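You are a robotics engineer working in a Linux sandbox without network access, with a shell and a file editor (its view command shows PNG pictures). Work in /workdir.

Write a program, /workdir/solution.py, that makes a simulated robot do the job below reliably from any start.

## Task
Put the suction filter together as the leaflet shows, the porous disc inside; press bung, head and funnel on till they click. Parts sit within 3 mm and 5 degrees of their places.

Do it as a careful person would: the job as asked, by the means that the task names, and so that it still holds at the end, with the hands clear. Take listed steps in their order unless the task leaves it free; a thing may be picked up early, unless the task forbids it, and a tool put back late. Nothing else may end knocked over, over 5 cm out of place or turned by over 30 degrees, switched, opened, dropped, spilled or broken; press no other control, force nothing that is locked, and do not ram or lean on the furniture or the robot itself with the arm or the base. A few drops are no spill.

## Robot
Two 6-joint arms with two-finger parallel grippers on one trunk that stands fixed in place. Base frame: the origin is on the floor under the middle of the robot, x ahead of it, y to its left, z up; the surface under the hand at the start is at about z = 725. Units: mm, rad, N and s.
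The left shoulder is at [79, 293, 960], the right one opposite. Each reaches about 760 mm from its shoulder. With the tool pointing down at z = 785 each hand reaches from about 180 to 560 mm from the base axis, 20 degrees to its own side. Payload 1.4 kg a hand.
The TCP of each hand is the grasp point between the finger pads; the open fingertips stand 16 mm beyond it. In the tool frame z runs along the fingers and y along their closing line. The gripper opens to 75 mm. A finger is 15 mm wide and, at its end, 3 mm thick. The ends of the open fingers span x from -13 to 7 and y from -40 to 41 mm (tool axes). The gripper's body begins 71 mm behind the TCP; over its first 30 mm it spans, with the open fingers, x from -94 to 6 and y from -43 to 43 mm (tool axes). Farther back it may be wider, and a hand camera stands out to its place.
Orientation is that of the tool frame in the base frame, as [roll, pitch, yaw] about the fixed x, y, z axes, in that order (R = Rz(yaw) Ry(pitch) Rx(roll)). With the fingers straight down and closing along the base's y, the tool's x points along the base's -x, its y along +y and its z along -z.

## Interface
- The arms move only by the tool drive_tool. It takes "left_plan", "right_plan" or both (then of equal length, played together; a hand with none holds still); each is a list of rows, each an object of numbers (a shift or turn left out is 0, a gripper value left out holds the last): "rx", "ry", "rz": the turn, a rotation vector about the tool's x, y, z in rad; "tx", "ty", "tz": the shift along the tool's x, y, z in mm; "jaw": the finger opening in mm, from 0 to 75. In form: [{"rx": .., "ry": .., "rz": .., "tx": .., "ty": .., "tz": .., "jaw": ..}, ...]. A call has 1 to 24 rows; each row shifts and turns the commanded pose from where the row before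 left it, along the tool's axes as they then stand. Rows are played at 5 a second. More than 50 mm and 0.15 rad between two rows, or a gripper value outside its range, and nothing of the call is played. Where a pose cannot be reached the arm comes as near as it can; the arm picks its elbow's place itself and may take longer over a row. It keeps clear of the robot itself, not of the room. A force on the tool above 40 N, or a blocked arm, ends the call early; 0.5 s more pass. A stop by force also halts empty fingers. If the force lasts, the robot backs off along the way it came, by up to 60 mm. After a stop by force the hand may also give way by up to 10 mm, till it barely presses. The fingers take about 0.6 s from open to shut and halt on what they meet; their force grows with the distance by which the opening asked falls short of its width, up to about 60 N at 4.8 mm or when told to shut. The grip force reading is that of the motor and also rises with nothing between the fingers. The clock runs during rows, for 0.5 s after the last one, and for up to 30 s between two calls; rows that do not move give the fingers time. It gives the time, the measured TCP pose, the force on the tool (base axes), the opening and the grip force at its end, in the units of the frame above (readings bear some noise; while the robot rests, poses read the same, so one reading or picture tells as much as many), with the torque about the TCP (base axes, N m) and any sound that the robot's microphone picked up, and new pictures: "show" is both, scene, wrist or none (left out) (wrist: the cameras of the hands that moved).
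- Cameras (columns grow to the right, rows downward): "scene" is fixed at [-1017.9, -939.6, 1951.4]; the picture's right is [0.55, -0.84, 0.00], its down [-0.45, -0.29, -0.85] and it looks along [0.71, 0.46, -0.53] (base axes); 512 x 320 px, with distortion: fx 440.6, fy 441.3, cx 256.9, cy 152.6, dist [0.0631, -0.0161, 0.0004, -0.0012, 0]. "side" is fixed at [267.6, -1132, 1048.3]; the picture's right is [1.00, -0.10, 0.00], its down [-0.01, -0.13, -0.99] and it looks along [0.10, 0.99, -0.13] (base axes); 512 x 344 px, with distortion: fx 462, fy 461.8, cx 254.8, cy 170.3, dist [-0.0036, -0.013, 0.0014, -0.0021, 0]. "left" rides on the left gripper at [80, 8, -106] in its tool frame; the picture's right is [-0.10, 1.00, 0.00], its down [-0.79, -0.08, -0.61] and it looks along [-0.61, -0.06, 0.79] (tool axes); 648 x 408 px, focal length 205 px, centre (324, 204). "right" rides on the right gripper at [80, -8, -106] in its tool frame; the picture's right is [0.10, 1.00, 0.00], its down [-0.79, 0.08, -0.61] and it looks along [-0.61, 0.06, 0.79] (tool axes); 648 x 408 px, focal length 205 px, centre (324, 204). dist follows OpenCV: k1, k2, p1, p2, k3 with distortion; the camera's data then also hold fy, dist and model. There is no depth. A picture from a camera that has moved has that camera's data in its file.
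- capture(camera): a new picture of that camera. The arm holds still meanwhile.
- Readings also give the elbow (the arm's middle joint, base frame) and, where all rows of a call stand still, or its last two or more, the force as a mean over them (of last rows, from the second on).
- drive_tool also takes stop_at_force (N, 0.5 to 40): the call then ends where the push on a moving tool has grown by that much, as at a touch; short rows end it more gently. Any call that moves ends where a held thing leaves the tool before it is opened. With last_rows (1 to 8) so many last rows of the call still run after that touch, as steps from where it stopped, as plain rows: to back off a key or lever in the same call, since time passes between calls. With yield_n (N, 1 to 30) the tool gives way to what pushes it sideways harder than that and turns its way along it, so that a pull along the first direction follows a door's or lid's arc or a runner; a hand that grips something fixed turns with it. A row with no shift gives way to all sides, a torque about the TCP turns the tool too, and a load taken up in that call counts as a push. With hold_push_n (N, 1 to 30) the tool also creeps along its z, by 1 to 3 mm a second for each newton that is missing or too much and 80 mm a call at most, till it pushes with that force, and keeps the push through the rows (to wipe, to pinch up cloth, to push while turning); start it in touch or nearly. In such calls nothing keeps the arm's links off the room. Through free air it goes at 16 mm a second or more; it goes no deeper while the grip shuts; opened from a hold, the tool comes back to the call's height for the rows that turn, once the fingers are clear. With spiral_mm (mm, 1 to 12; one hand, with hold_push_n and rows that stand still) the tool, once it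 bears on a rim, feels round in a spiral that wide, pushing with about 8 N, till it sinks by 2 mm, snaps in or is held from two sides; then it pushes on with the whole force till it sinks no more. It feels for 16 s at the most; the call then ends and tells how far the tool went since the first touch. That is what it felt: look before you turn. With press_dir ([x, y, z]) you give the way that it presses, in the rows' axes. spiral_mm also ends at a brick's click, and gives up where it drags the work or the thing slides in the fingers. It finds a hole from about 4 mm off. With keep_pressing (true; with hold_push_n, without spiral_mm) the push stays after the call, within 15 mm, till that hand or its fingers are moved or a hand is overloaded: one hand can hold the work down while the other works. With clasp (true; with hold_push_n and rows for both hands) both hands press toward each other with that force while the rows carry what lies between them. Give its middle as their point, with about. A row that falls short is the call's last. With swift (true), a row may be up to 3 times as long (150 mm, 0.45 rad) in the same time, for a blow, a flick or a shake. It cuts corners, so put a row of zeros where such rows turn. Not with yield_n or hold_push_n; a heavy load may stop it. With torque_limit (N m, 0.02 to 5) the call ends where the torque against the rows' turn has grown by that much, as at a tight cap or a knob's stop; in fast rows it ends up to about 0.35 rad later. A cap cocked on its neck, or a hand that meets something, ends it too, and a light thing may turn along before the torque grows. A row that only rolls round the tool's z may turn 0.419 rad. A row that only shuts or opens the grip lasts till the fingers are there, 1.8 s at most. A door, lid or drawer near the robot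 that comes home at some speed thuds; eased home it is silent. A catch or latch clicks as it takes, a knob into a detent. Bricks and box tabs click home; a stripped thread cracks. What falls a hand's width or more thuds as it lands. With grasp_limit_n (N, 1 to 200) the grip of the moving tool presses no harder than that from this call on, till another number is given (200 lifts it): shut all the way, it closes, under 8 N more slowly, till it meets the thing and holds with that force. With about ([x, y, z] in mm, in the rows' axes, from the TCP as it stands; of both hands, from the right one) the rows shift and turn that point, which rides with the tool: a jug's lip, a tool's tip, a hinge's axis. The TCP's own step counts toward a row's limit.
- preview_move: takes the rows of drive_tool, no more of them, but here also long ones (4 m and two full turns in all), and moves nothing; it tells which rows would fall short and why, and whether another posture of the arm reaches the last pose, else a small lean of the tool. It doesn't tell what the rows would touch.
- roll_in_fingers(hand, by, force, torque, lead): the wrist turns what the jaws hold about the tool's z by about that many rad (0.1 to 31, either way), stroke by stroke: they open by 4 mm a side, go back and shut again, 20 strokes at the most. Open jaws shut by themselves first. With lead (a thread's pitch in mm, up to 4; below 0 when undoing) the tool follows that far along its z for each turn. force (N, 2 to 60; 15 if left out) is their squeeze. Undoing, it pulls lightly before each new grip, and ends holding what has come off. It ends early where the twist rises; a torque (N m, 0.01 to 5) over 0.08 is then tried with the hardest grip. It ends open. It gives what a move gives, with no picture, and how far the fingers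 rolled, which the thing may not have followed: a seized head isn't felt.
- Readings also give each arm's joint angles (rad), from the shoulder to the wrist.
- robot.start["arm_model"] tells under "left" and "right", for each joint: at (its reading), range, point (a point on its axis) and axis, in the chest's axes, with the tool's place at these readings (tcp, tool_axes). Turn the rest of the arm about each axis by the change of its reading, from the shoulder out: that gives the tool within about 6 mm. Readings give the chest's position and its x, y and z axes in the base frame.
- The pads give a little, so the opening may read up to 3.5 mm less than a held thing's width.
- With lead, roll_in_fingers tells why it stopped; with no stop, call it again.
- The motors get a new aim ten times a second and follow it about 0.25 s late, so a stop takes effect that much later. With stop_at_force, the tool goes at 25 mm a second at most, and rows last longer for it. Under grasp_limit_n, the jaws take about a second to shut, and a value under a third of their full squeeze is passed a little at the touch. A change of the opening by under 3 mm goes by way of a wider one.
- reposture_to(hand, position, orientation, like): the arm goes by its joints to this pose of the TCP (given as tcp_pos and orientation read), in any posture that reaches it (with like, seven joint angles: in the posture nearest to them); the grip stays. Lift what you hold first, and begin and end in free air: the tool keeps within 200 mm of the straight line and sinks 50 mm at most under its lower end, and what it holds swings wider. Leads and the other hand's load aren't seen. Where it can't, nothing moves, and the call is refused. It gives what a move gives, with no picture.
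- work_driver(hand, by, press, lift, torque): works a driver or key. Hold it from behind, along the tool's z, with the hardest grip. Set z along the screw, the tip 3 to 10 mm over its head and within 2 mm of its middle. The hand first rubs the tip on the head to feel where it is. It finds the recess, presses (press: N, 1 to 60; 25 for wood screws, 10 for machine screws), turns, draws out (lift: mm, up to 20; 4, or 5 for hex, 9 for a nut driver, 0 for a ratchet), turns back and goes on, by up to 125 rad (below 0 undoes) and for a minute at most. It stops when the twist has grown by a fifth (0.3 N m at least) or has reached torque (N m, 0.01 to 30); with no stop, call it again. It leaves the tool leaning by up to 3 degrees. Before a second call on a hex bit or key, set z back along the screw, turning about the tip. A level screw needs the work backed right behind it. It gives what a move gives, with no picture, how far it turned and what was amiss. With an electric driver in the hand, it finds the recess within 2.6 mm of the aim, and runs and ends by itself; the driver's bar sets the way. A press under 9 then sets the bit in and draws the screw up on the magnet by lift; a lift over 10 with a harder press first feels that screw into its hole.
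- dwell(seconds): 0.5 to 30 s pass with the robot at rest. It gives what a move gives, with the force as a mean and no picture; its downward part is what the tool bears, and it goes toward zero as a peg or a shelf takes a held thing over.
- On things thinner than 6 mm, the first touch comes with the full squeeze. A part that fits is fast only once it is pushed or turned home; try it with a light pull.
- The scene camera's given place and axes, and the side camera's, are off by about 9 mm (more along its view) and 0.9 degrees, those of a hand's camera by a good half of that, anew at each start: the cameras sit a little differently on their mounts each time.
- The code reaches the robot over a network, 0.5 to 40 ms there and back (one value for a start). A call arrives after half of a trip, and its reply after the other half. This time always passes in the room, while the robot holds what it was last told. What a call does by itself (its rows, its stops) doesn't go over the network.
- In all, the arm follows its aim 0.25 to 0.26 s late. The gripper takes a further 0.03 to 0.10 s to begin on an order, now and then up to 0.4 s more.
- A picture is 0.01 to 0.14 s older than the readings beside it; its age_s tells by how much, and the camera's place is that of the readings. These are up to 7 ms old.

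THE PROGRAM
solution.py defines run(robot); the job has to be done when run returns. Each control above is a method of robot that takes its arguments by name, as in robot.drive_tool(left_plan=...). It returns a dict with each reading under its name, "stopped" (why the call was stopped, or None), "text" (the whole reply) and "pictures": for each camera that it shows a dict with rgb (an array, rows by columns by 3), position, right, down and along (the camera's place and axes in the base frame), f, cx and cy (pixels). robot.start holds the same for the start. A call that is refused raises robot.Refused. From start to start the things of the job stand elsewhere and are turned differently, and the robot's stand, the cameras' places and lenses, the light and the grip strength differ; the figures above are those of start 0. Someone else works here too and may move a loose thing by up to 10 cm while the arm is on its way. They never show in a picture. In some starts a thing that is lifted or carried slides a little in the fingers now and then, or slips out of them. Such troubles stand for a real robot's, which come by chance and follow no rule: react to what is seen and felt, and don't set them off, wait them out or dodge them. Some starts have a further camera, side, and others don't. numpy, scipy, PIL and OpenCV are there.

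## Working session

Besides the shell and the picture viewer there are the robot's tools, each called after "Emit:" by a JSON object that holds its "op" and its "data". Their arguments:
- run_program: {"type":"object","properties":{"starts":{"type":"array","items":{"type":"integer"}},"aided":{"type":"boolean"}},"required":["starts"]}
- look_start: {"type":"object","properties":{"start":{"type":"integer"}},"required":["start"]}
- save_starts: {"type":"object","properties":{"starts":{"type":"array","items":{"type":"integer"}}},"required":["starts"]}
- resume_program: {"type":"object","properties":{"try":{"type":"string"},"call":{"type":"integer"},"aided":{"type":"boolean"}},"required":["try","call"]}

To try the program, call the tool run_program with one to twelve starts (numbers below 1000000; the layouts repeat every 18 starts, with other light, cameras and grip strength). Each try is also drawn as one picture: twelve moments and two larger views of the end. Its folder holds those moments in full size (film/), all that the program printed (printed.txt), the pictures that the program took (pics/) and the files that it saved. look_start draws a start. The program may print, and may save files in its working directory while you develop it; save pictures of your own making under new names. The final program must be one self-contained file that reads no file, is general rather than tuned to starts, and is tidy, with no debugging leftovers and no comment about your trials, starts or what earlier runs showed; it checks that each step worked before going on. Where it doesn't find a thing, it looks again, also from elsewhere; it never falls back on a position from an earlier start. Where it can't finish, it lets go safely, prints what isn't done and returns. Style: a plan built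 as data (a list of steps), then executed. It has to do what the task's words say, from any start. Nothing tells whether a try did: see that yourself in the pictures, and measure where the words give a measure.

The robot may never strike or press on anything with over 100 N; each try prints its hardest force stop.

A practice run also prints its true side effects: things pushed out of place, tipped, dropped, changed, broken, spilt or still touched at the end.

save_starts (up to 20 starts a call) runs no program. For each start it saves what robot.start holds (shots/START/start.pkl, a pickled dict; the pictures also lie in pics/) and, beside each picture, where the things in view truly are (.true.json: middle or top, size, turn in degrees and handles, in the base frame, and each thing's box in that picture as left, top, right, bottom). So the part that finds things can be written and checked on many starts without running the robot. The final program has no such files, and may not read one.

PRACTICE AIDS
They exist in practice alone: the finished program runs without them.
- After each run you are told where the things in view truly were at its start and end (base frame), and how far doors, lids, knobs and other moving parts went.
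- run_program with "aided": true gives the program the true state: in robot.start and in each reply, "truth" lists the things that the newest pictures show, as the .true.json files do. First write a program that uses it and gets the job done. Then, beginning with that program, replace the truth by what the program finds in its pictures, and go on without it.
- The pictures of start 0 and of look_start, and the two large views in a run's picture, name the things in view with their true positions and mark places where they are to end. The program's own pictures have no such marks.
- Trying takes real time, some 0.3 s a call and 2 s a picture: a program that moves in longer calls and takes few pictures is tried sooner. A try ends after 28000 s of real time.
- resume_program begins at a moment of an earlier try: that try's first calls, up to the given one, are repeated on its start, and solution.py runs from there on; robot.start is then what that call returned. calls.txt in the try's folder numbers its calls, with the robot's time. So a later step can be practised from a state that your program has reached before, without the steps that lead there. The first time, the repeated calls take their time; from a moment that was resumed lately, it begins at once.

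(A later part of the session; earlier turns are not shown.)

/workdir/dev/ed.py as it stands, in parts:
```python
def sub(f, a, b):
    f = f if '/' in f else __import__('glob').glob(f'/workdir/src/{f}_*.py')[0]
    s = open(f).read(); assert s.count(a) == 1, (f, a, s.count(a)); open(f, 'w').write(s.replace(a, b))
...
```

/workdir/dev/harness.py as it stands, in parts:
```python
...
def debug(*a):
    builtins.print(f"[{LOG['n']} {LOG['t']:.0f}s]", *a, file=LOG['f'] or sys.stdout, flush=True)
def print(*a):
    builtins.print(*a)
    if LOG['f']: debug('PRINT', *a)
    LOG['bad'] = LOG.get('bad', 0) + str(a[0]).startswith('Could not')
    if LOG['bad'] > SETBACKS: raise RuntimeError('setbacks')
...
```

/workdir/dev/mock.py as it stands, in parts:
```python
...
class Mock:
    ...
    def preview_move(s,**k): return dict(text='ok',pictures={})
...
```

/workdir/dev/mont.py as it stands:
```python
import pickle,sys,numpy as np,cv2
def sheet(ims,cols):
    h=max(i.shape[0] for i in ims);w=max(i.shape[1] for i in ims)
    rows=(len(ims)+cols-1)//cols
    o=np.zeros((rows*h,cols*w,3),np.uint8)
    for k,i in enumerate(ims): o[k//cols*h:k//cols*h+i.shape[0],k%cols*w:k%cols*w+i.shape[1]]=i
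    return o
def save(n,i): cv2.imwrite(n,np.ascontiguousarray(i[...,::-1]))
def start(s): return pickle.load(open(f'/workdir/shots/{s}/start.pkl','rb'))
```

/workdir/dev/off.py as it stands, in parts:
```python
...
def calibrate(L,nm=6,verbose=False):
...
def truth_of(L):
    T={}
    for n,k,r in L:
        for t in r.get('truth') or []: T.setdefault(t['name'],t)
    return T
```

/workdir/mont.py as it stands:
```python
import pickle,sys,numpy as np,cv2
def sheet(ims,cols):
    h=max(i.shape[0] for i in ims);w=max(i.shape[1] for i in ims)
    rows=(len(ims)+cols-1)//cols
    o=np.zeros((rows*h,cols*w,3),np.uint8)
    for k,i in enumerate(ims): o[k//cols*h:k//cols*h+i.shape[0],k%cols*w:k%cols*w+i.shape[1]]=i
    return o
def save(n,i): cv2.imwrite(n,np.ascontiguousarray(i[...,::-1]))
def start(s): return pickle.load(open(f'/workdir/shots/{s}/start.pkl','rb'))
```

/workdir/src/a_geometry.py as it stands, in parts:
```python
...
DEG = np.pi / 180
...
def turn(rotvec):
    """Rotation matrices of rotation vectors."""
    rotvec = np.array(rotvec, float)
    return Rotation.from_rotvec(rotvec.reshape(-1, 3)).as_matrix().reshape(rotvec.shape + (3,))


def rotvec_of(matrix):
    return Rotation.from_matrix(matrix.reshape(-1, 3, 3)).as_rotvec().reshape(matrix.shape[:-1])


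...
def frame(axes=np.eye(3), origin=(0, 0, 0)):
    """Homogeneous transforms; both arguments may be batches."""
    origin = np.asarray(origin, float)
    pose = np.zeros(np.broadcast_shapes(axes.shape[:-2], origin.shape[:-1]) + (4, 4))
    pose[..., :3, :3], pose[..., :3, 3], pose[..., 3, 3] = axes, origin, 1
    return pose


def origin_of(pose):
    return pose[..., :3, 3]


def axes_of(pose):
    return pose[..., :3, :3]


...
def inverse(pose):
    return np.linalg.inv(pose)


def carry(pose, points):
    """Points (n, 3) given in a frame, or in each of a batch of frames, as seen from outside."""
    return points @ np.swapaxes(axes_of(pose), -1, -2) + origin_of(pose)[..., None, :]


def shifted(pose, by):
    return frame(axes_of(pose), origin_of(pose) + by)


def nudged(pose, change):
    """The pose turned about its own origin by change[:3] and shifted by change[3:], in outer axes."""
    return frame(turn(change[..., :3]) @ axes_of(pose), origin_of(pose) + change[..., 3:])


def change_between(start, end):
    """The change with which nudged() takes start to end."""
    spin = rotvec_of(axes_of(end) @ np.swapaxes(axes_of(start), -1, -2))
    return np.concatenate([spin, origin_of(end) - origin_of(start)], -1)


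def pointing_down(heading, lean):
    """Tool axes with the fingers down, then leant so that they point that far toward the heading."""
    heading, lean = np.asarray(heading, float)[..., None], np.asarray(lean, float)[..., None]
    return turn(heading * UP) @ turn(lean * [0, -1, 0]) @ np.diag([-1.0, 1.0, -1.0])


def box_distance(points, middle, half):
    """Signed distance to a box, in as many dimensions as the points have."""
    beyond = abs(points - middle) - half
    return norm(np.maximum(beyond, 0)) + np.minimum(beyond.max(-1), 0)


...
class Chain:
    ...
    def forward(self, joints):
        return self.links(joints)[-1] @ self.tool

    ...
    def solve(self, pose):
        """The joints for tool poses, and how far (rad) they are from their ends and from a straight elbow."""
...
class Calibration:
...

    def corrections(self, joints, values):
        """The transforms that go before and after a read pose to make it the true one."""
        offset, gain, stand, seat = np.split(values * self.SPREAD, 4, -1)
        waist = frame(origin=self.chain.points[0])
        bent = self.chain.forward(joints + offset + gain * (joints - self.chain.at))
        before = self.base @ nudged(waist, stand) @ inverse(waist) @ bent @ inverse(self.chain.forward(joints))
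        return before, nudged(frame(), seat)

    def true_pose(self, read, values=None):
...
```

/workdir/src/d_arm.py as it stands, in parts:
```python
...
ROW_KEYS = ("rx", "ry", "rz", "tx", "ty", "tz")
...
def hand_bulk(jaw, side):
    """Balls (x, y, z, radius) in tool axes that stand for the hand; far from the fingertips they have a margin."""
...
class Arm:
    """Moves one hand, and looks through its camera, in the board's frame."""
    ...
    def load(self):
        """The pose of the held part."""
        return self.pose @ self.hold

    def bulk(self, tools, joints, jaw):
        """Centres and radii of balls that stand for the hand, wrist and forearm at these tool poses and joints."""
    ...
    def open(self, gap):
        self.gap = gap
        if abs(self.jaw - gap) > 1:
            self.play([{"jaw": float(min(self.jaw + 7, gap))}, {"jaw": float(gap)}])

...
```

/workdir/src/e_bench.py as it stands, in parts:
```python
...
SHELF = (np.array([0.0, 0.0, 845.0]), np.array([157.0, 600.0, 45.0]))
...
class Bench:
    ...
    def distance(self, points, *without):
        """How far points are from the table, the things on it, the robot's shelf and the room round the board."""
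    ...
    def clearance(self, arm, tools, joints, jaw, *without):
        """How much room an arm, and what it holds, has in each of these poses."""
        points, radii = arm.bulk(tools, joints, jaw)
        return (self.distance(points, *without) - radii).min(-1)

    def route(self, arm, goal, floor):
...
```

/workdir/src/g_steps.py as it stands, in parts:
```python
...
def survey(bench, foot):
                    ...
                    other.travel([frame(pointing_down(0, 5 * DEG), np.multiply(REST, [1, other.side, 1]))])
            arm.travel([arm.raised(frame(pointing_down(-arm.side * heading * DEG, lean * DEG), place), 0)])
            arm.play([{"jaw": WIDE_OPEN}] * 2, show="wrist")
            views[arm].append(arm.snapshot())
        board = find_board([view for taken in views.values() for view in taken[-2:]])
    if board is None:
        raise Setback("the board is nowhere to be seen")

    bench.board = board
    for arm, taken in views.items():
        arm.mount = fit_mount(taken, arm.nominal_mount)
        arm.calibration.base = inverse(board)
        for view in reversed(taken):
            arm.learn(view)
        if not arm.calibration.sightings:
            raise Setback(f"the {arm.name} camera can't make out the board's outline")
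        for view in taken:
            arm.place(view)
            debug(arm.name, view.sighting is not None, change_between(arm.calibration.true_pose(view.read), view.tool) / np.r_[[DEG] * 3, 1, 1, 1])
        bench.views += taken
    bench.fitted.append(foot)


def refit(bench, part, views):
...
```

```bash
cd /workdir && cat dev/build.py; cat dev/x_wrist.py | head -40; cat dev/harness.py; cat dev/ed.py; grep -m3 'would fall' runs/020_start3/out.txt | cut -c1-600
```

```text
"""build.py dev [tail.py] | final"""
import sys,glob,re
src='\n\n'.join(open(f).read() for f in sorted(glob.glob('/workdir/src/*.py')))
if sys.argv[1]=='final':
    src=''.join(l for l in src.splitlines(True) if not re.match(r'\s*debug\w*\(',l))
else:
    src+='\n\n'+open('/workdir/dev/harness.py').read()
    if len(sys.argv)>2: src+='\n\n'+open(sys.argv[2]).read()
    src+='\n\nrun = wrap(run)\n'
open('/workdir/solution.py','w').write(src)
compile(src,'solution.py','exec'); print(len(src.splitlines()),'lines')
MODEL={'at': [0.35308, 0.33737, 0.0, 1.50919, 1.28683, 1.56451, 0.34558], 'range': [[-2.58309, 3.01942], [-1.53589, 2.05949], [0.0, 0.0], [0.03491, 3.05433], [-1.53589, 1.53589], [0.03491, 3.10669], [-2.05949, 2.05949]], 'point': [[60.0, -300.0, -40.9], [78.8, -293.1, 0.0], [78.8, -293.1, 0.0], [160.7, -262.8, 249.1], [397.3, -175.7, 240.2], [434.9, -161.8, 166.5], [398.1, -175.2, 130.9]], 'axis': [[0.0, 0.0, 1.0], [-0.3458, 0.9383, 0.0], [0.0, 0.0, 0.0], [-0.3458, 0.9383, 0.0], [-0.3458, 0.9383, 0.0], [-0.9383, -0.3458, -0.0083], [0.0056, 0.0088, -0.9999]], 'slides': [False, False, False, False, False, False, False], 'tcp': [354.8, -174.3, -0.4], 'tool_axes': [[-1.0, -0.0076, -0.0057], [-0.0076, 0.9999, 0.0087], [0.0056, 0.0088, -0.9999]]}
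def run(robot):
    h='right'; st=robot.start
    model=MODEL
    ch=Chain(model,[0,0.1,960.1])
    def rd(r): return frame(Rotation.from_euler('xyz',r[h+'_orientation']).as_matrix(),r[h+'_tcp_pos'])
    p0=rd(st); cmd=shifted(p0,[0,0,-14.])
    def show(r,tag):
        p=rd(r); debug(tag,(carry(p,FINGERTIP[:1])-carry(p0,FINGERTIP[:1]))[0],(ch.solve(p)[0]-ch.solve(p0)[0])/DEG,r[h+'_mean force'],r[h+'_ft_torque'],r.get('heard'))
    tot=0
    for d in [0.7]*10+[-1.4]*5:
        q=ch.solve(cmd)[0]; q[3]+=d*DEG; new=ch.forward(q); tot+=d
        r=robot.drive_tool(right_plan=rows_through([cmd,new],20)+[STILL]*2); debug(origin_of(new-cmd)); cmd=new; show(r,round(tot,1))
import sys, pickle, time, traceback, builtins
np.set_printoptions(suppress=True, linewidth=220, precision=2)
BUDGET = 450
SETBACKS = 5
LOG = {'f': None, 'n': 0, 't': 0, 'rec': None, 'pic': 0}
def debug(*a):
    builtins.print(f"[{LOG['n']} {LOG['t']:.0f}s]", *a, file=LOG['f'] or sys.stdout, flush=True)
def print(*a):
    builtins.print(*a)
    if LOG['f']: debug('PRINT', *a)
    LOG['bad'] = LOG.get('bad', 0) + str(a[0]).startswith('Could not')
    if LOG['bad'] > SETBACKS: raise RuntimeError('setbacks')
def debug_draw(tag, v, items):
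    im = cv2.resize(np.clip(v.rgb, 0, 255).astype(np.uint8), None, fx=2, fy=2, interpolation=cv2.INTER_CUBIC)
    for k, (sh, p) in enumerate(items):
        o = Outline(v, sh, p, [x for j, x in enumerate(items) if j != k])
        for q in o.pixels * 2 + .5: cv2.circle(im, tuple((q * 16).round().astype(int)), 10, [(0, 255, 0), (255, 0, 255), (0, 255, 255)][min(k, 2)], -1, cv2.LINE_AA, 4)
    cv2.imwrite(f"d{LOG['n']:03d}_{tag}.jpg", np.ascontiguousarray(im[::-1, ::-1, ::-1]))
TN = {'bung': 'rubber bung', 'head': 'filter head', 'disc': 'porous disc', 'funnel': 'filter funnel', 'lid': 'funnel lid', 'foot': 'suction foot'}
def debug_truth(tag, part, pose):
    T = LOG['rec'].truth if LOG['rec'] else {}
    s = ''
    if TN[part.name] in T and 'filter set board' in T:
        b = T['filter set board']['centre']; t = T[TN[part.name]]
        s = f"true {np.array(t['centre']) - [b[0], b[1], 725]} tilt {t.get('tilt')} @{t['n']}"
    debug(tag, part.name, part.shape.middle(pose), 'tilt', round(float(angle_between(axis_of(pose), UP) / DEG), 1), axis_of(pose)[:2] / DEG, s)
class Rec:
    def __init__(s, robot):
        s.r = robot; s.start = robot.start; s.Refused = robot.Refused; s.f = open('log.pkl', 'wb'); s.truth = {}; s.put('start', {}, s.start)
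    def put(s, n, k, r):
        pickle.dump((n, k, r), s.f); s.f.flush(); LOG['t'] = r.get('time', LOG['t'])
        for t in r.get('truth') or []: s.truth[t['name']] = dict(t, n=LOG['n'])
        if r.get('stopped'): debug('STOPPED', r['stopped'])
        for l in r['text'].split('\n'):
            if any(w in l for w in ('heard', 'sound', 'click', 'thud', 'microphone', 'out of reach', 'fall short')): debug('TEXT', l[:300])
    def __getattr__(s, n):
        def f(**k):
            if LOG['n'] > BUDGET: raise RuntimeError('call budget')
            r = getattr(s.r, n)(**k); LOG['n'] += 1; s.put(n, k, r); return r
        return f
def wrap(f):
    def g(robot):
        LOG['f'] = open('out.txt', 'w'); LOG['rec'] = Rec(robot); t = time.process_time(); LOG['bad'] = 0
        try: f(LOG['rec'])
        except Exception as e:
            debug(traceback.format_exc()); builtins.print('ABORT', repr(e))
        finally: debug('cpu', time.process_time() - t)
    return g
def sub(f, a, b):
    f = f if '/' in f else __import__('glob').glob(f'/workdir/src/{f}_*.py')[0]
    s = open(f).read(); assert s.count(a) == 1, (f, a, s.count(a)); open(f, 'w').write(s.replace(a, b))
def block(f, a, b, new):
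    f = f if '/' in f else __import__('glob').glob(f'/workdir/src/{f}_*.py')[0]
    s = open(f).read(); i = s.index(a); j = s.index(b, i + 1) if b else len(s); open(f, 'w').write(s[:i] + new + s[j:])
[112 199s] TEXT right hand would fall short: row 11 (row 11: the arm would meet the robot's body; short by 10.0 mm and 0.0 rad; no clear posture reaches the last pose from here; it does with the tool turned by [-0.122, 0.209, 0.087] rad about the base axes)
[113 199s] TEXT right hand would fall short: row 11 (row 11: the arm would meet the robot's body; short by 10.0 mm and 0.0 rad; no clear posture reaches the last pose from here; it does with the tool turned by [-0.122, 0.209, 0.087] rad about the base axes)
[114 199s] TEXT right hand would fall short: row 11 (row 11: the arm would meet the robot's body; short by 10.0 mm and 0.0 rad; no clear posture reaches the last pose from here; it does with the tool turned by [-0.122, 0.209, 0.087] rad about the base axes)
```

```bash
cd /workdir && cat > dev/x_shelf.py <<'EOF'
BUDGET=400
def run(robot):
    rng=np.random.default_rng(0); out=[]
    arm=Arm(robot,'right',[]); ch=arm.chain
    def row(a,b): return dict(zip(ROW_KEYS,change_between(frame(),inverse(a)@b).tolist()))
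    def clear(p,jaw=75):
        B=hand_bulk(jaw,-1); return (box_distance(carry(p,B[:,:3]),*SHELF)-B[:,3]).min(-1)
    for jaw in (75,40):
      arm.open(jaw); n=0
      while n<(130 if jaw==75 else 50):
        A=pointing_down(rng.uniform(-60,150)*DEG,rng.uniform(-30,45)*DEG)@turn([rng.uniform(-20,20)*DEG*(rng.random()<.5),0,0])
        xs=np.arange(420,150,-1.); y=rng.uniform(-150,150); z=rng.uniform(745,830)
        P=frame(A,np.c_[xs,xs*0+y,xs*0+z]); c=clear(P)
        if c[0]<25 or c.min()>-15: continue
        i=np.argmax(c<14); d=np.array([-2.,0,0])
        if rng.random()<.3 and clear(shifted(P[i],[0,0,-20]))<2: d=np.array([0,0,-2.])
        S=[P[0]]+[shifted(P[i],k*d) for k in range(23)]
        if ch.solve(np.array(S))[1].min()<0.05: continue
        S=[arm.aim]+S; n+=1
        try: t=robot.preview_move(right_plan=[row(a,b) for a,b in zip(S,S[1:])])['text']
        except robot.Refused as e: debug('refused',e); continue
        out.append((jaw,np.array(S),t))
    pickle.dump(out,open('shelf.pkl','wb'))
EOF
python dev/build.py dev dev/x_shelf.py
```

```text
1758 lines
```

Emit:
{"op": "run_program", "data": {"starts": [3], "aided": true}}

```text
start 3: the program ran to its end; ended at 7 s after 181 calls; force stops 0; side effects: none; picture: runs/021_start3/film.png
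truly, at the start (base frame, mm): porous disc middle [233.0, 133.0, 731.0], turned 70.0 degrees; funnel lid middle [315.0, -282.0, 747.0], turned 150.0 degrees; rubber bung middle [400.0, 55.0, 747.0], turned 158.0 degrees; filter head middle [455.0, -230.0, 761.0], turned -164.0 degrees; filter funnel middle [226.0, -75.0, 762.0], turned 8.0 degrees; suction foot middle [407.0, -60.0, 762.0], turned -90.0 degrees; filter set board middle [380.0, -60.0, 743.0], turned -90.0 degrees; suction filter leaflet middle [658.0, -128.0, 858.0], turned -87.0 degrees
truly, at the end (base frame, mm): porous disc middle [233.0, 133.0, 731.0], turned 70.0 degrees; funnel lid middle [315.0, -282.0, 747.0], turned 150.0 degrees; rubber bung middle [400.0, 55.0, 747.0], turned 158.0 degrees; filter head middle [455.0, -230.0, 761.0], turned -164.0 degrees; filter funnel middle [226.0, -75.0, 762.0], turned 8.0 degrees; suction foot middle [407.0, -60.0, 762.0], turned -90.0 degrees; filter set board middle [380.0, -60.0, 743.0], turned -90.0 degrees; suction filter leaflet middle [658.0, -128.0, 858.0], turned -87.0 degrees
```

```bash
cd /workdir/dev && cat > shelf.py <<'EOF'
from off import *
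import re as RE
D=pickle.load(open('../runs/021_start3/shelf.pkl','rb'))
R=[]
for jaw,S,t in D:
    m=RE.search(r"row (\d+): ([^;]*);",t)
    if not m: R.append((jaw,None,S[-1],S)); continue
    j=int(m[1])
    if 'body' not in m[2]: print(j,m[2]); continue
    R.append((jaw,j,S[j],S))
from collections import defaultdict
G=defaultdict(list)
for jaw,j,p,S in R:
    B=hand_bulk(75,-1); c=carry(p,B[:,:3]); d=box_distance(c,*SHELF)-B[:,3]; b=B[d.argmin()]
    G[(jaw,round(b[0]),round(abs(b[1])),round(b[2]))].append(f"{'<' if j is None else '>' if j<3 else ''}{d.min():.0f}{'v' if S[-1][2,3]<S[-2][2,3] else ''}")
for k in sorted(G): print(k,' '.join(G[k]))
pickle.dump(R,open('/tmp/R.pkl','wb'))
EOF
python shelf.py
```

```text
1 the arm would meet the other arm
1 the arm would meet the other arm
2 the arm would meet the other arm
2 the arm would meet the other arm
2 the arm would meet the other arm
2 the arm would meet the other arm
2 the arm would meet the other arm
1 the arm would meet the other arm
1 the arm would meet the other arm
2 the arm would meet the other arm
1 the arm would meet the other arm
1 the arm would meet the other arm
1 the arm would meet the other arm
2 the arm would meet the other arm
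1 the arm would meet the other arm
1 the arm would meet the other arm
1 the arm would meet the other arm
1 the arm would meet the other arm
2 the arm would meet the other arm
1 the arm would meet the other arm
1 the arm would meet the other arm
1 the arm would meet the other arm
1 the arm would meet the other arm
2 the arm would meet the other arm
1 the arm would meet the other arm
1 the arm would meet the other arm
1 the arm would meet the other arm
2 the arm would meet the other arm
1 the arm would meet the other arm
2 the arm would meet the other arm
1 the arm would meet the other arm
2 the arm would meet the other arm
2 the arm would meet the other arm
2 the arm would meet the other arm
2 the arm would meet the other arm
1 the arm would meet the other arm
1 the arm would meet the other arm
1 the arm would meet the other arm
2 the arm would meet the other arm
2 the arm would meet the other arm
2 the arm would meet the other arm
2 the arm would meet the other arm
2 the arm would meet the other arm
1 the arm would meet the other arm
1 the arm would meet the other arm
1 the arm would meet the other arm
1 the arm would meet the other arm
1 the arm would meet the other arm
1 the arm would meet the other arm
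2 the arm would meet the other arm
1 the arm would meet the other arm
1 the arm would meet the other arm
1 the arm would meet the other arm
1 the arm would meet the other arm
1 the arm would meet the other arm
1 the arm would meet the other arm
2 the arm would meet the other arm
1 the arm would meet the other arm
1 the arm would meet the other arm
1 the arm would meet the other arm
1 the arm would meet the other arm
1 the arm would meet the other arm
2 the arm would meet the other arm
1 the arm would meet the other arm
1 the arm would meet the other arm
1 the arm would meet the other arm
1 the arm would meet the other arm
1 the arm would meet the other arm
1 the arm would meet the other arm
1 the arm would meet the other arm
1 the arm would meet the other arm
1 the arm would meet the other arm
2 the arm would meet the other arm
2 the arm would meet the other arm
1 the arm would meet the other arm
1 the arm would meet the other arm
1 the arm would meet the other arm
1 the arm would meet the other arm
2 the arm would meet the other arm
2 the arm would meet the other arm
2 the arm would meet the other arm
2 the arm would meet the other arm
1 the arm would meet the other arm
2 the arm would meet the other arm
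2 the arm would meet the other arm
1 the arm would meet the other arm
2 the arm would meet the other arm
2 the arm would meet the other arm
1 the arm would meet the other arm
1 the arm would meet the other arm
1 the arm would meet the other arm
1 the arm would meet the other arm
2 the arm would meet the other arm
1 the arm would meet the other arm
1 the arm would meet the other arm
1 the arm would meet the other arm
2 the arm would meet the other arm
1 the arm would meet the other arm
2 the arm would meet the other arm
1 the arm would meet the other arm
2 the arm would meet the other arm
1 the arm would meet the other arm
1 the arm would meet the other arm
1 the arm would meet the other arm
1 the arm would meet the other arm
1 the arm would meet the other arm
1 the arm would meet the other arm
2 the arm would meet the other arm
1 the arm would meet the other arm
5 the arm would meet the other arm
1 the arm would meet the other arm
2 the arm would meet the other arm
1 the arm would meet the other arm
1 the arm would meet the other arm
2 the arm would meet the other arm
2 the arm would meet the other arm
2 the arm would meet the other arm
2 the arm would meet the other arm
2 the arm would meet the other arm
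1 the arm would meet the other arm
2 the arm would meet the other arm
2 the arm would meet the other arm
2 the arm would meet the other arm
(40, -90, 62, -62) -16 -16 -21
(40, -73, 62, -52) -17 -21
(40, -47, 54, -32) -17
(40, 5, 62, -62) -6
(40, 5, 62, -52) -18
(40, 90, 9, -120) -14 -27 <-9 <-5 <-20 <-21
(40, 92, 9, -150) -12 -6 -8 -23 -10
(75, -90, 62, -62) -4 -6 -5 -12 -7 -6 3 -2 -3
(75, -73, 62, -52) -11
(75, -47, 54, -32) -10
(75, 5, 62, -62) -2 -3 -3 -2 -3 -2
(75, 5, 62, -52) -8 -4 -7
(75, 90, 9, -120) <-25 <-28 <-12 <-30 -20 -15 <-20 <-5 <-29
(75, 92, 9, -150) -16 -25 -13 -12 -17 -16 -20 -23 -16
```

```bash
cd /workdir/dev && cat off.py | head -60; cat mock.py
```

```text
import os; os.environ['OMP_NUM_THREADS']='1'; os.environ['OPENBLAS_NUM_THREADS']='1'
import glob,pickle,json,time,sys
from mont import *
from base import load
for f in sorted(glob.glob('/workdir/src/*.py')): exec(compile(open(f).read(),f,'exec'))
np.set_printoptions(suppress=True,linewidth=200,precision=2)
def rd(r,h): return frame(Rotation.from_euler('xyz',r[h+'_orientation']).as_matrix(),r[h+'_tcp_pos'])
def camof(p): return frame(turn(rotvec_of(np.array([p['right'],p['down'],p['along']]).T)),p['position'])
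def calibrate(L,nm=6,verbose=False):
    st=L[0][2]; V={'left':[],'right':[]}; nom={h:inverse(rd(st,h))@camof(st['pictures'][h]) for h in V}
    for i,(n,k,r) in enumerate(L):
        for h in V:
            if h in r['pictures'] and h+'_tcp_pos' in r:
                v=View(r['pictures'][h],frame(axes_of(camof(r['pictures'][h])@inverse(nom[h])),r[h+'_tcp_pos']),r[h+'_grip_width'],1 if h=='left' else -1); v.i=i; v.h=h; v.truth=r.get('truth'); V[h].append(v)
    for h in V: V[h][0].camera=V[h][0].read@nom[h]
    board=find_board([V[h][0] for h in V]); C={}
    for h in V:
        m=fit_mount(V[h][:nm],nom[h]); c=C[h]=Calibration(Chain(st['arm_model'][h],st['chest position'])); c.base=inverse(board)
        for v in V[h]:
            v.set_mount(m); g,cov=c.predict(v.read,m); v.sighting=sight_board(v,g,cov)
            if v.sighting: c.learn(v.read,m,v.sighting)
            v.first=g
        for v in V[h]:
            g=c.predict(v.read,m)[0]; v.camera=blend_sighting(g,c.JITTER,v.sighting)
            if verbose: print(h,v.i,v.sighting is not None,change_between(v.first,v.camera)/np.r_[[DEG]*3,1,1,1],change_between(g,v.camera)/np.r_[[DEG]*3,1,1,1])
    return V,C,board
def draw(v,items,size=300,half=50):
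    c=items[0][0].middle(items[0][1]); u=v.project(c); w=half*v.focal/max(40,dot(c-origin_of(v.camera),axis_of(v.camera))); s=size/2/w
    A=np.array([[-s,0,size/2+s*u[0]],[0,-s,size/2+s*u[1]]]); im=cv2.warpAffine(np.clip(v.rgb,0,255).astype(np.uint8),A,(size,size),flags=cv2.INTER_CUBIC)
    for k,(sh,p) in enumerate(items):
        o=Outline(v,sh,p,[x for j,x in enumerate(items) if j!=k])
        for q in o.pixels@A[:,:2].T+A[:,2]: cv2.circle(im,tuple((q*16).round().astype(int)),12,[(0,255,0),(255,0,255),(0,255,255)][min(k,2)],-1,cv2.LINE_AA,4)
    return im
NAMES={'bung':'rubber bung','head':'filter head','disc':'porous disc','funnel':'filter funnel','lid':'funnel lid','foot':'suction foot'}
def revive(v):
    w=View(dict(f=v.focal,cx=v.centre[0]+.5,cy=v.centre[1]+.5,rgb=v.raw),v.read,v.jaw,v.side); w.set_mount(v.mount); w.camera=v.camera; w.i=v.i; w.h=v.h; w.sighting=v.sighting
    return w
def tpos(T,name):
    b=T['filter set board']['centre']; return np.array(T[NAMES[name]]['centre'])-[b[0],b[1],725]
VERBOSE=[0]
def debug(*a):
    if VERBOSE[0]: print(*a)
def debug_draw(*a): pass
def debug_truth(*a): pass
def truth_of(L):
    T={}
    for n,k,r in L:
        for t in r.get('truth') or []: T.setdefault(t['name'],t)
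    return T
"""mock.py SEED [p_drop] [p_slide]: crude stand-in for the robot, for logic tests only"""
import os; os.environ['OMP_NUM_THREADS']='1'; os.environ['OPENBLAS_NUM_THREADS']='1'
import glob,pickle,json,sys
for f in sorted(glob.glob('/workdir/src/*.py'))+['/workdir/dev/harness.py']: exec(compile(open(f).read(),f,'exec'))
BUDGET=1000; SETBACKS=12
class Mock:
    class Refused(Exception): pass
    def __init__(s,n,drop=0,slide=0):
        s.rng=np.random.default_rng(n); s.drop,s.slide=drop,slide; d=f'/workdir/shots/{n%36}'
        st=s.st=pickle.load(open(d+'/start.pkl','rb')); T={}
        for m in (n%18,n%18+18):
            for f in glob.glob(f'/workdir/shots/{m}/pics/*.true.json'):
                j=json.load(open(f)); j=j['things'] if isinstance(j,dict) else j
                for t in j: T[t['name']]=t
        b=T['filter set board']['centre']; s.B=frame(origin=(b[0],b[1],725)); s.P={FOOT:frame(origin=FOOT_AT)}; s.fixed=[FOOT]; s.on=[FOOT]
        for p in PARTS:
            t=T.get(TN[p.name],{'centre':[b[0]-70,b[1]-60,0],'tilt':0}); c=np.array(t['centre'])-origin_of(s.B)
            s.P[p]=p.shape.resting(c,s.rest_axis(p,tilted(t.get('tilt',0),12)[-1 if t.get('tilt',0) in (0,180) else s.rng.integers(12)]))
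        s.H=('left','right'); s.ch={h:Chain(st['arm_model'][h],st['chest position']) for h in s.H}
        s.cmd={h:frame(Rotation.from_euler('xyz',st[h+'_orientation']).as_matrix(),st[h+'_tcp_pos']) for h in s.H}; s.read=dict(s.cmd)
        s.mount={h:inverse(s.cmd[h])@camera_pose(st['pictures'][h]) for h in s.H}; s.jaw={h:75. for h in s.H}; s.held={h:None for h in s.H}; s.F={h:0 for h in s.H}; s.t=0; s.heard=[]; s.hits=0
        s.start=dict(st,**s.reply(s.H))
    def rest_axis(s,p,a):
        t=min((0,)+p.rests,key=lambda r:abs(r-angle_between(a,UP)/DEG))*DEG
        return UP*np.cos(t)+unit(a*[1,1,0]+1e-9)*[1,1,0]*np.sin(t)
    def tool(s,h): return inverse(s.B)@s.read[h]
    def render(s,h):
        cam=s.tool(h)@s.mount[h]; e=origin_of(cam); u,v=np.meshgrid(np.arange(648),np.arange(408))
        R=unit(np.dstack([(u-323.5)/205,(v-203.5)/205,u*0+1]))@axes_of(cam).T; im=np.zeros((408,648,3),np.float32)+[190,185,178]; Z=np.full((408,648),np.inf)
        dn=R[...,2]<-1e-3; im[~dn]=[20,90,150]
        for z in (0,4,8):
            q=e+R*((z-e[2])/np.minimum(R[...,2],-1e-3))[...,None]; im[dn&(abs(q[...,:2])<BOARD_HALF).all(-1)]=[55,120,90]
        for z in (8,15,22):
            q=e+R*((z-e[2])/np.minimum(R[...,2],-1e-3))[...,None]; im[dn&(abs(q[...,:2]-FOOT_AT[:2])<FOOT_HALF).all(-1)]=[110,108,112]
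        C=np.array([[170,45,35],[25,75,160],[210,165,20],[205,190,150],[215,213,210],[170,170,175],[0,0,0],[25,50,100]])
        for sh,p in FIXTURES+[(k.shape,p) for k,p in s.P.items()]:
            c=sh.middle(p)-e; m=R@unit(c)>np.cos(np.arcsin(min(1,np.hypot(sh.radius,sh.height/2)/norm(c))))
            if not m.any(): continue
            le=(e-origin_of(p))@axes_of(p); lr=R[m]@axes_of(p); d,col=sh.cast(le,lr); ok=d<Z[m]; q=le+lr[ok]*d[ok,None]
            flat=abs(q[:,2:]-sh.corners[:,1]).min(1)<.01; inw=dot(q[:,:2],lr[ok,:2])>0
            idx=tuple(a[ok] for a in np.nonzero(m)); Z[idx]=d[ok]; im[idx]=C[col[ok]]*np.where(flat,1,np.where(inw,.5,.7))[:,None]
        sd=1 if h=='left' else -1
        for o,g in zip(FINGER_OUTLINES,(1,-1)):
            l=((o+[0,g*(s.jaw[h]-75)/2,0])*[1,sd,1]-origin_of(s.mount[h]))@axes_of(s.mount[h]); k=np.zeros((408,648),np.uint8)
            cv2.fillPoly(k,[((l[:,:2]/l[:,2:]*205+[323.5,203.5])*16).round().astype(np.int32)],1,8,4); im[(k>0)&(Z>260)]=35
        im=cv2.GaussianBlur(im,(0,0),.8)+s.rng.normal(0,1.5,im.shape); c=s.read[h]@s.mount[h]
        return dict(rgb=np.clip(im,0,255).astype(np.uint8),position=origin_of(c),right=c[:3,0],down=c[:3,1],along=c[:3,2],f=205,cx=324,cy=204)
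    def reply(s,show=(),stopped=None,text=''):
        r=dict(time=s.t,stopped=stopped,text=text,pictures={h:s.render(h) for h in show})
        for h in s.H: r.update({h+'_tcp_pos':origin_of(s.read[h]),h+'_orientation':Rotation.from_matrix(axes_of(s.read[h])).as_euler('xyz'),h+'_grip_width':s.jaw[h],h+'_grip_force':0,h+'_wrist_force':[0,0,s.F[h]],h+'_ft_torque':[0,0,0]})
        if s.heard: r['heard']=', '.join(s.heard); r['text']+='heard: '+r['heard']; s.heard=[]
        r['truth']=[dict(name=TN[k.name],centre=k.shape.middle(s.B@p).round(1),tilt=round(angle_between(axis_of(p),UP)/DEG)) for k,p in s.P.items()]+[dict(name='filter set board',centre=origin_of(s.B))]
        return r
    def seat(s,p): return s.P[p.base]@frame(origin=p.seat*UP)
    def release(s,h,fall=False):
        p,_=s.held[h]; s.held[h]=None; q=s.P[p]
        if not fall and p.base in s.on and norm(origin_of(q-s.seat(p))[:2])<3: s.P[p]=shifted(s.seat(p),UP*(p.clicks and p not in s.fixed)); s.on.append(p); return
        c=p.shape.middle(q); a=axis_of(q)
        while fall:
            c=p.shape.middle(q)+s.rng.normal(0,40,3); a=unit(s.rng.normal(0,1,3)+UP*.7); c[2]=20
            if min(sh.distance(o,c) for sh,o in FIXTURES+[(k.shape,o) for k,o in s.P.items() if k is not p])>42 and box_distance(c[:2],FOOT_AT[:2],FOOT_HALF)>35: break
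        s.P[p]=p.shape.resting(c,s.rest_axis(p,a)); debug('MOCK released',p.name,fall,p.shape.middle(q),p.shape.middle(s.P[p]),axis_of(s.P[p]))
    def preview_move(s,**k): return dict(text='ok',pictures={})
    def drive_tool(s,show=None,grasp_limit_n=None,**k):
        (key,rows),=k.items(); h=key[:-5]; assert 1<=len(rows)<=24; json.dumps(rows)
        for row in rows:
            v=np.array([row.get(a,0.) for a in ROW_KEYS]); assert norm(v[:3])<=.15 and norm(v[3:])<=50 and 0<=row.get('jaw',0)<=75
            s.t+=.2; new=s.cmd[h]@nudged(frame(),v)
            if s.ch[h].solve(new)[1]<-.02: s.cmd[h]=s.read[h]; return s.reply(text='out of reach')
            s.cmd[h]=new
            if s.F[h]>0:
                c=s.ch[h]; w=lambda p:carry(c.links(c.solve(p)[0])[2],c.points[3:4])[0]; new=shifted(s.free,w(new)-w(s.free))
            s.free=s.read[h]=new; t=s.tool(h); lag=0; pressed=None
            if 'jaw' in row:
                if row['jaw']>0 and s.held[h]: s.release(h)
                if row['jaw']==0 and not s.held[h]:
                    s.jaw[h]=0.
                    for p in PARTS:
                        ys=np.arange(-37,37.1,.25); g=np.array([[[x,y,z] for y in ys] for x in (-7,-1,5) for z in (0,6,12,16)]); ins=(p.shape.distance(s.P[p],carry(t,g.reshape(-1,3)))<0).reshape(12,-1).any(0)
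                        if ins.any():
                            s.jaw[h]=np.ptp(ys[ins])-1.5; s.held[h]=(p,shifted(inverse(t)@s.P[p],np.array([0,-ys[ins].mean(),0]))); 
                            if p in s.on: s.on.remove(p)
                            s.way=0; s.ev=s.rng.choice(['drop','slide',''],p=[s.drop,s.slide,1-s.drop-s.slide]); s.at=s.rng.uniform(10,150)
                elif not s.held[h]: s.jaw[h]=row['jaw']
            if s.held[h]:
                p,hold=s.held[h]; q=t@hold; s.way+=norm(v[3:])
                if s.ev and s.way>s.at:
                    if s.ev=='drop': s.release(h,True); s.jaw[h]=0.; return s.reply(stopped='held thing left')
                    s.ev=''; hold=inverse(t)@shifted(q,-s.rng.uniform(3,11)*UP); s.held[h]=(p,hold); debug('MOCK slid'); q=t@hold
                off=norm(origin_of(q-s.seat(p))[:2])
                if off<30: lag=origin_of(s.seat(p)-q)[2]+(p.entry if off>(3 if p.entry>7 else 1.2) else 5 if p is BUNG else 0); pressed=p if off<3 and p is not BUNG else None
                else: r=carry(q,p.shape.rims); lag=(ground_height(r)-r[:,2]).max()
            else:
                top=s.on[-1]; tip=carry(t,FINGERTIP)
                if top.top and norm((tip[0]-FOOT_AT)[:2])<8 and s.jaw[h]<2*top.top[0]+1: lag=origin_of(s.P[top])[2]+top.top[1]-tip[:,2].min(); pressed=top
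            lag=max(lag,0); s.read[h]=shifted(new,.82*lag*UP); s.F[h]=1.4*lag
            if s.held[h]: s.P[p]=shifted(q,lag*UP)
            if pressed and pressed.clicks and lag>2.5 and pressed not in s.fixed: s.fixed.append(pressed); s.heard.append('snap'); s.P[pressed]=s.seat(pressed)
            pts=carry(s.tool(h),hand_bulk(s.jaw[h],1 if h=='left' else -1)[:,:3]); mine=s.held[h] and s.held[h][0]
            for nm,sh,o in [('fix',)+x for x in FIXTURES]+[(k.name,k.shape,o) for k,o in s.P.items() if k is not mine and k is not pressed and not (mine is DISC and k is HEAD)]:
                if sh.distance(o,pts).min()<-1.5: debug('MOCK HIT',nm); s.hits+=1
        s.t+=.5
        return s.reply([h] if show else ())
if __name__=='__main__':
    for n in eval(sys.argv[1]):
        os.makedirs(f'/tmp/m{n}',exist_ok=True); os.chdir(f'/tmp/m{n}'); LOG['n']=0; builtins.print('==',n)
        m=Mock(n,*map(float,sys.argv[2:])); t=time.time(); wrap(run)(m); os.remove('log.pkl'); builtins.print('  on',[p.name for p in m.on],len(m.fixed),'hits',m.hits,'calls',LOG['n'],'t',round(m.t),'cpu',round(time.time()-t))
```

```bash
cd /workdir/dev && cat > stand.py <<'EOF'
from off import *
def it(d):
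    f=open(d+'/log.pkl','rb')
    while True:
        try: yield pickle.load(f)
        except EOFError: return
import itertools
for run in sys.argv[1:]:
    for N in (13,70):
        L=list(itertools.islice(it('../runs/'+run),N)); V,C,board=calibrate(L,3); T=truth_of(L)
        out=[]
        for h,c in C.items():
            waist=frame(origin=c.chain.points[0]); stand=np.split(c.values*c.SPREAD,4)[2]
            B=inverse(c.base@nudged(waist,stand)@inverse(waist)); out.append(np.r_[origin_of(B),rotvec_of(axes_of(B))[2]/DEG].round(1))
        print(run,N,'true',T['filter set board']['centre'][:2],'rough',origin_of(board)[:2],(rotvec_of(axes_of(board))[2]/DEG).round(),*out)
EOF
python stand.py 020_start3 020_start5 020_start6 019_start16 017_start13
```

```text
020_start3 13 true [380.0, -60.0] rough [390. -50.] 0.0 [390.9 -54.7 721.2   0.8] [349.4 -55.1 718.8  -0.1]
020_start3 70 true [380.0, -60.0] rough [390. -50.] 0.0 [390.9 -54.7 721.2   0.8] [346.4 -57.2 718.   -0.1]
020_start5 13 true [480.0, 40.0] rough [480.  20.] 0.0 [471.3  42.3 718.3   0.7] [484.5  35.2 719.2  -0.4]
020_start5 70 true [480.0, 40.0] rough [480.  20.] 0.0 [470.7  43.3 720.3   0.4] [484.5  35.2 719.2  -0.4]
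020_start6 13 true [480.0, -60.0] rough [460. -30.] 0.0 [491.7 -64.7 721.6  -0.4] [474.7 -62.4 719.1  -0.4]
020_start6 70 true [480.0, -60.0] rough [460. -30.] 0.0 [487.4 -63.3 717.9  -0.2] [474.7 -62.4 719.1  -0.4]
019_start16 13 true [530.0, -60.0] rough [540. -60.] 5.0 [521.8 -58.8 718.1   0.4] [542.1 -59.2 718.4   0.3]
019_start16 70 true [530.0, -60.0] rough [540. -60.] 5.0 [521.8 -58.8 718.1   0.4] [541.  -59.3 721.    0.5]
017_start13 13 true [430.0, -10.0] rough [440.  30.] 0.0 [429.7 -14.2 720.3  -0.5] [410.4  -3.5 718.3   0.2]
017_start13 70 true [430.0, -10.0] rough [440.  30.] 0.0 [426.8 -14.9 723.1  -0.7] [410.4  -3.5 718.3   0.2]
```

```bash
cd /workdir && PYTHONPATH=dev python - <<'EOF'
from ed import *
sub('a','''    def corrections(self, joints, values):
        """The transforms that go before and after a read pose to make it the true one."""
        offset, gain, stand, seat = np.split(values * self.SPREAD, 4, -1)
        waist = frame(origin=self.chain.points[0])
        bent = self.chain.forward(joints + offset + gain * (joints - self.chain.at))
        before = self.base @ nudged(waist, stand) @ inverse(waist) @ bent @ inverse(self.chain.forward(joints))
        return before, nudged(frame(), seat)
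''','''    def stand(self, values):
        """The pose of the robot's base."""
        waist = frame(origin=self.chain.points[0])
        return self.base @ nudged(waist, (values * self.SPREAD)[..., 12:18]) @ inverse(waist)

    def corrections(self, joints, values):
        """The transforms that go before and after a read pose to make it the true one."""
        offset, gain, _, seat = np.split(values * self.SPREAD, 4, -1)
        bent = self.chain.forward(joints + offset + gain * (joints - self.chain.at))
        return self.stand(values) @ bent @ inverse(self.chain.forward(joints)), nudged(frame(), seat)
''')
sub('e','''        """How much room an arm, and what it holds, has in each of these poses."""
        points, radii = arm.bulk(tools, joints, jaw)
        return (self.distance(points, *without) - radii).min(-1)
''','''        """How much room an arm has in each of these poses; the robot guards its shelf by what its motors read."""
        points, radii = arm.bulk(tools, joints, jaw)
        guarded = box_distance(carry(arm.chain.forward(joints) @ inverse(tools), points), *SHELF) - 4
        return (np.minimum(self.distance(points, *without), guarded) - radii).min(-1)
''')
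sub('g','''    bench.board = board
    for arm, taken in views.items():''','''    for arm, taken in views.items():''')
sub('g','''        bench.views += taken
    bench.fitted.append(foot)''','''        bench.views += taken
    boards = inverse([arm.calibration.stand(arm.calibration.values) for arm in bench.arms])
    bench.board = nudged(board, change_between(board, boards).mean(0) * [0, 0, 1, 1, 1, 0])
    bench.fitted.append(foot)''')
EOF
sed -n '/^\[12 /,/^\[73 /p' runs/020_start5/out.txt | sed -e 's/  */ /g' | grep -v '^\[12 .*\(lid\|head\|funnel\|disc\)' | grep -v check | cut -c1-150 | head -90
```

```text
[12 24s] left True [ 0.03 -0.05 0.08 0.33 0.29 -0. ]
[12 24s] left True [-0.06 0.02 -0.05 -0.11 -0.36 -0.01]
[12 24s] left True [ 0.04 0. -0.02 -0.18 0.09 0.04]
[12 24s] right True [ 0. 0.01 -0.06 -0.05 -0.33 -0.06]
[12 24s] right True [ 0.01 -0.04 0.11 0.13 0.65 0.03]
[12 24s] right True [-0.03 0.02 -0.06 -0.04 -0.35 0.02]
[12 24s] STEP put the bung into the foot 1
[12 24s] bung 0.77 [149.19 228.55 16. ] [0.3 0.07 0.95] 0.76
[12 24s] bung 0.7 [149.39 228.64 15.83] [0.3 0.07 0.95] 0.76
[12 24s] bung 0.68 [149.18 228.44 15.94] [0.3 0.1 0.95] 0.76
[12 24s] bung 0.76 [144.38 228.17 19.69] [0.87 0.14 0.46] 0.77
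[12 24s] bung 0.73 [144.36 228.19 19.7 ] [0.87 0.14 0.46] 0.77
[12 24s] bung 0.7 [147.45 230.8 20.92] [-0.48 -0.87 0.11] 0.72
[12 24s] bung 0.75 [150.41 226.18 21.42] [-0.68 0.71 -0.16] 0.74
[12 24s] bung 0.72 [147.49 230.65 22.74] [-0.53 -0.85 -0.08] 0.77
[12 24s] bung 0.72 [147.74 230.69 22.68] [-0.54 -0.84 -0.1 ] 0.77
[12 24s] bung 0.67 [150.78 228.38 20.7 ] [-0.19 0.29 -0.94] 0.65
[12 24s] bung 0.05 [169.05 251.99 12.41] [-0.57 -0.03 -0.82] 0.27
[12 24s] bung 0.0 [17. -8. 64.5] [0. 0. 1.] 0.0
[12 24s] bung 0.0 [20.51 -8. 64.07] [0.24 0. 0.97] 0.0
[12 24s] bung 0.0 [17. -4.49 64.07] [0. 0.24 0.97] 0.0
[12 24s] detected bung 0.77
[12 24s] found bung [147.74 230.69 22.68] tilt 95.8 [-30.82 -47.95] true [143. 228. 19.] tilt 68 @12
[12 24s] move bung 0 lean 60.0 grasp 18 costs 9.3 12.4 21.7 direct [21.68 inf]
[13 24s] route right 115.0 0 123.5 41
[15 48s] route left 115.0 0 38.6 57
[17 54s] refit 0.40 bung [148.15 231.14 22.5 ] tilt 98.8 [-27.1 -49.71] true [143. 228. 19.] tilt 68 @17
[19 55s] route left 0.0 0 25.8 10
[21 59s] miss [ 0.41 1.01 -0.73] [0. 0. 0.] [-3.02 1.31 1.59]
[22 60s] refit 0.36 bung [147.99 230.95 22.05] tilt 106.5 [-24.18 -49.32] true [143. 228. 19.] tilt 68 @22
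[23 64s] miss [ 0.24 -0.89 -13.89] [0. 0. 0.] [-6.11 -1.53 15.63]
[23 64s] PRINT Could not put the bung into the foot this time: the left hand has met something.
[23 64s] STEP put the bung into the foot 2
[23 64s] move bung 0 lean -30.0 grasp 0 costs inf 12.0 inf direct [inf inf]
[23 64s] move bung 0 lean -68.0 grasp 53 costs 6.0 inf 21.6 direct [inf inf]
[24 64s] route left 115.0 0 4.9 108
[28 79s] refit 0.55 bung [146.61 231.31 20.95] tilt 103.7 [-17.74 -52.77] true [143. 228. 19.] tilt 68 @28
[30 80s] route left 0.0 0 22.0 11
[32 84s] miss [ 0.6 1.55 -1.11] [0. 0. 0.] [-3.74 0.57 1.42]
[33 85s] refit 0.45 bung [148.43 232.31 21.41] tilt 106.8 [-18.14 -51.76] true [143. 228. 19.] tilt 68 @33
[34 88s] miss [ 0.58 1.66 -1.6 ] [0. 0. 0.] [-2.83 0.83 1.35]
[35 88s] refit 0.66 bung [151.29 233.78 22.65] tilt 107.8 [-22.34 -49.78] true [143. 228. 19.] tilt 68 @35
[36 92s] miss [-0.36 -1.31 -1.57] [0. 0. 0.] [-1.97 0.38 1.44]
[37 94s] miss [-0.26 -0.61 -1.76] [-0.25 -0.92 -1.1 ] [ 0.96 -0.28 0.68]
[38 96s] miss [ 0.32 0.71 -0.17] [-0.44 -1.34 -2.33] [ 0.13 -0.27 1.33]
[39 97s] gripped 28.5 44 52.5 [-1.68 0.68 1.74]
[39 97s] PRINT Could not put the bung into the foot this time: the fingers did not close on the bung.
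[39 97s] STEP put the bung into the foot 3
[40 99s] move bung 0 lean -68.0 grasp 53 costs 7.4 inf 22.0 direct [inf inf]
[41 99s] route left 135.0 0.5 2.4 46
[44 110s] PRINT The bung is no longer where it was.
[44 110s] PRINT Could not put the bung into the foot this time: something has been moved.
[44 110s] STEP put the bung into the foot 4
[44 110s] bung 0.47 [152.45 225.43 15.48] [-0.43 0.04 0.9 ] 0.35
[44 110s] bung 0.47 [148.77 227.66 14.17] [ 0.08 -0.09 0.99] 0.32
[44 110s] bung 0.47 [149.8 224.77 17.38] [-0.13 0.13 0.98] 0.34
[44 110s] bung 0.84 [145.69 227.08 18.05] [ 0.85 -0.38 0.38] 0.89
[44 110s] bung 0.5 [145.98 221.11 20.63] [0.5 0.78 0.38] 0.36
[44 110s] bung 0.5 [145.75 227.24 17.9 ] [ 0.85 -0.38 0.38] 0.87
[44 110s] bung 0.59 [145.27 222.81 22.2 ] [ 0.99 0.12 -0.12] 0.48
[44 110s] bung 0.53 [144.55 224.25 21.03] [ 0.88 -0.34 0.34] 0.78
[44 110s] bung 0.47 [145.23 222.81 22.14] [ 0.98 0.15 -0.13] 0.46
[44 110s] bung 0.44 [154.06 232.28 16.31] [ 0.03 0.17 -0.99] 0.34
[44 110s] bung 0.09 [161.52 254.92 14.36] [ 0.06 0.02 -1. ] 0.08
[44 110s] bung 0.0 [17. -8. 64.5] [0. 0. 1.] 0.0
[44 110s] bung 0.0 [20.51 -8. 64.07] [0.24 0. 0.97] 0.0
[44 110s] bung 0.0 [17. -4.49 64.07] [0. 0.24 0.97] 0.0
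[44 110s] detected bung 0.89
[44 110s] found bung [145.69 227.08 18.05] tilt 67.9 [ 48.5 -21.58] true [145. 226. 19.] tilt 68 @44
[44 110s] move bung 0 lean 105.0 grasp 76 costs 4.0 inf 19.2 direct [inf inf]
[45 110s] route left 115.0 0 34.1 57
[47 120s] refit 0.88 bung [145.93 224.22 18.98] tilt 67.5 [ 48.35 -21.57] true [145. 226. 19.] tilt 68 @47
[49 121s] route left 0.0 0 24.7 10
[51 125s] miss [ 1.76 -0.29 -3.31] [0. 0. 0.] [-0.26 -0.31 1.52]
[52 127s] miss [ 1.29 -0.39 0.52] [ 1.23 -0.2 -2.32] [-3.32 0.05 1.22]
[53 128s] refit 0.85 bung [146.15 224.95 19.04] tilt 67.6 [ 48.47 -21.34] true [145. 226. 19.] tilt 68 @53
[54 131s] miss [-1.41 0.08 -0.1 ] [ 1.23 -0.2 -2.32] [-2.5 0.15 1.68]
[55 132s] refit 0.80 bung [146.29 225.15 19.08] tilt 67.3 [ 48.24 -21.57] true [145. 226. 19.] tilt 68 @55
[56 134s] miss [-0.44 -0.1 -0.32] [ 1.23 -0.2 -2.32] [-1.84 0.08 1.21]
[57 135s] gripped 41.9 44 52.9 [-1.23 -0.44 4.1 ]
[59 138s] held 0.79 [ 0.11 0.3 0.42 -0.21 0.2 0.04] 41.9
[59 138s] held bung [144.67 220.71 32.6 ] tilt 67.6 [ 48.08 -22.23] true [143. 223. 32.] tilt 68 @59
[60 138s] route left 100.0 0 1.1 53
[63 147s] held 0.76 [-0.12 -0.06 -0.44 -0.15 -0.07 0.08] 41.6
[63 147s] held bung [-163.3 2.42 43.68] tilt 68.4 [-26. -46.48] true [-162. 7. 44.] tilt 69 @63
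[64 150s] miss [-0.31 -2.21 -2.04] [0. 0. 0.] [-0.76 0.56 1.2 ]
[65 152s] miss [ 0.01 -0.32 -0.14] [-0.21 -1.55 -1.43] [-1.92 1.16 0.74]
[66 153s] push 5 [ 0.65 -0.26 6.13] [-1.57 1.17 0.57] [0.08, -0.02, 0.04]
[67 154s] push 3 [0.75 0.53 4.23] [0.02 0.19 0.8 ] [0.02, 0.03, 0.01]
[68 156s] push 1 [ 0.49 -0.13 1.19] [-0.65 0.29 1.08] [0.04, -0.03, 0.01]
```

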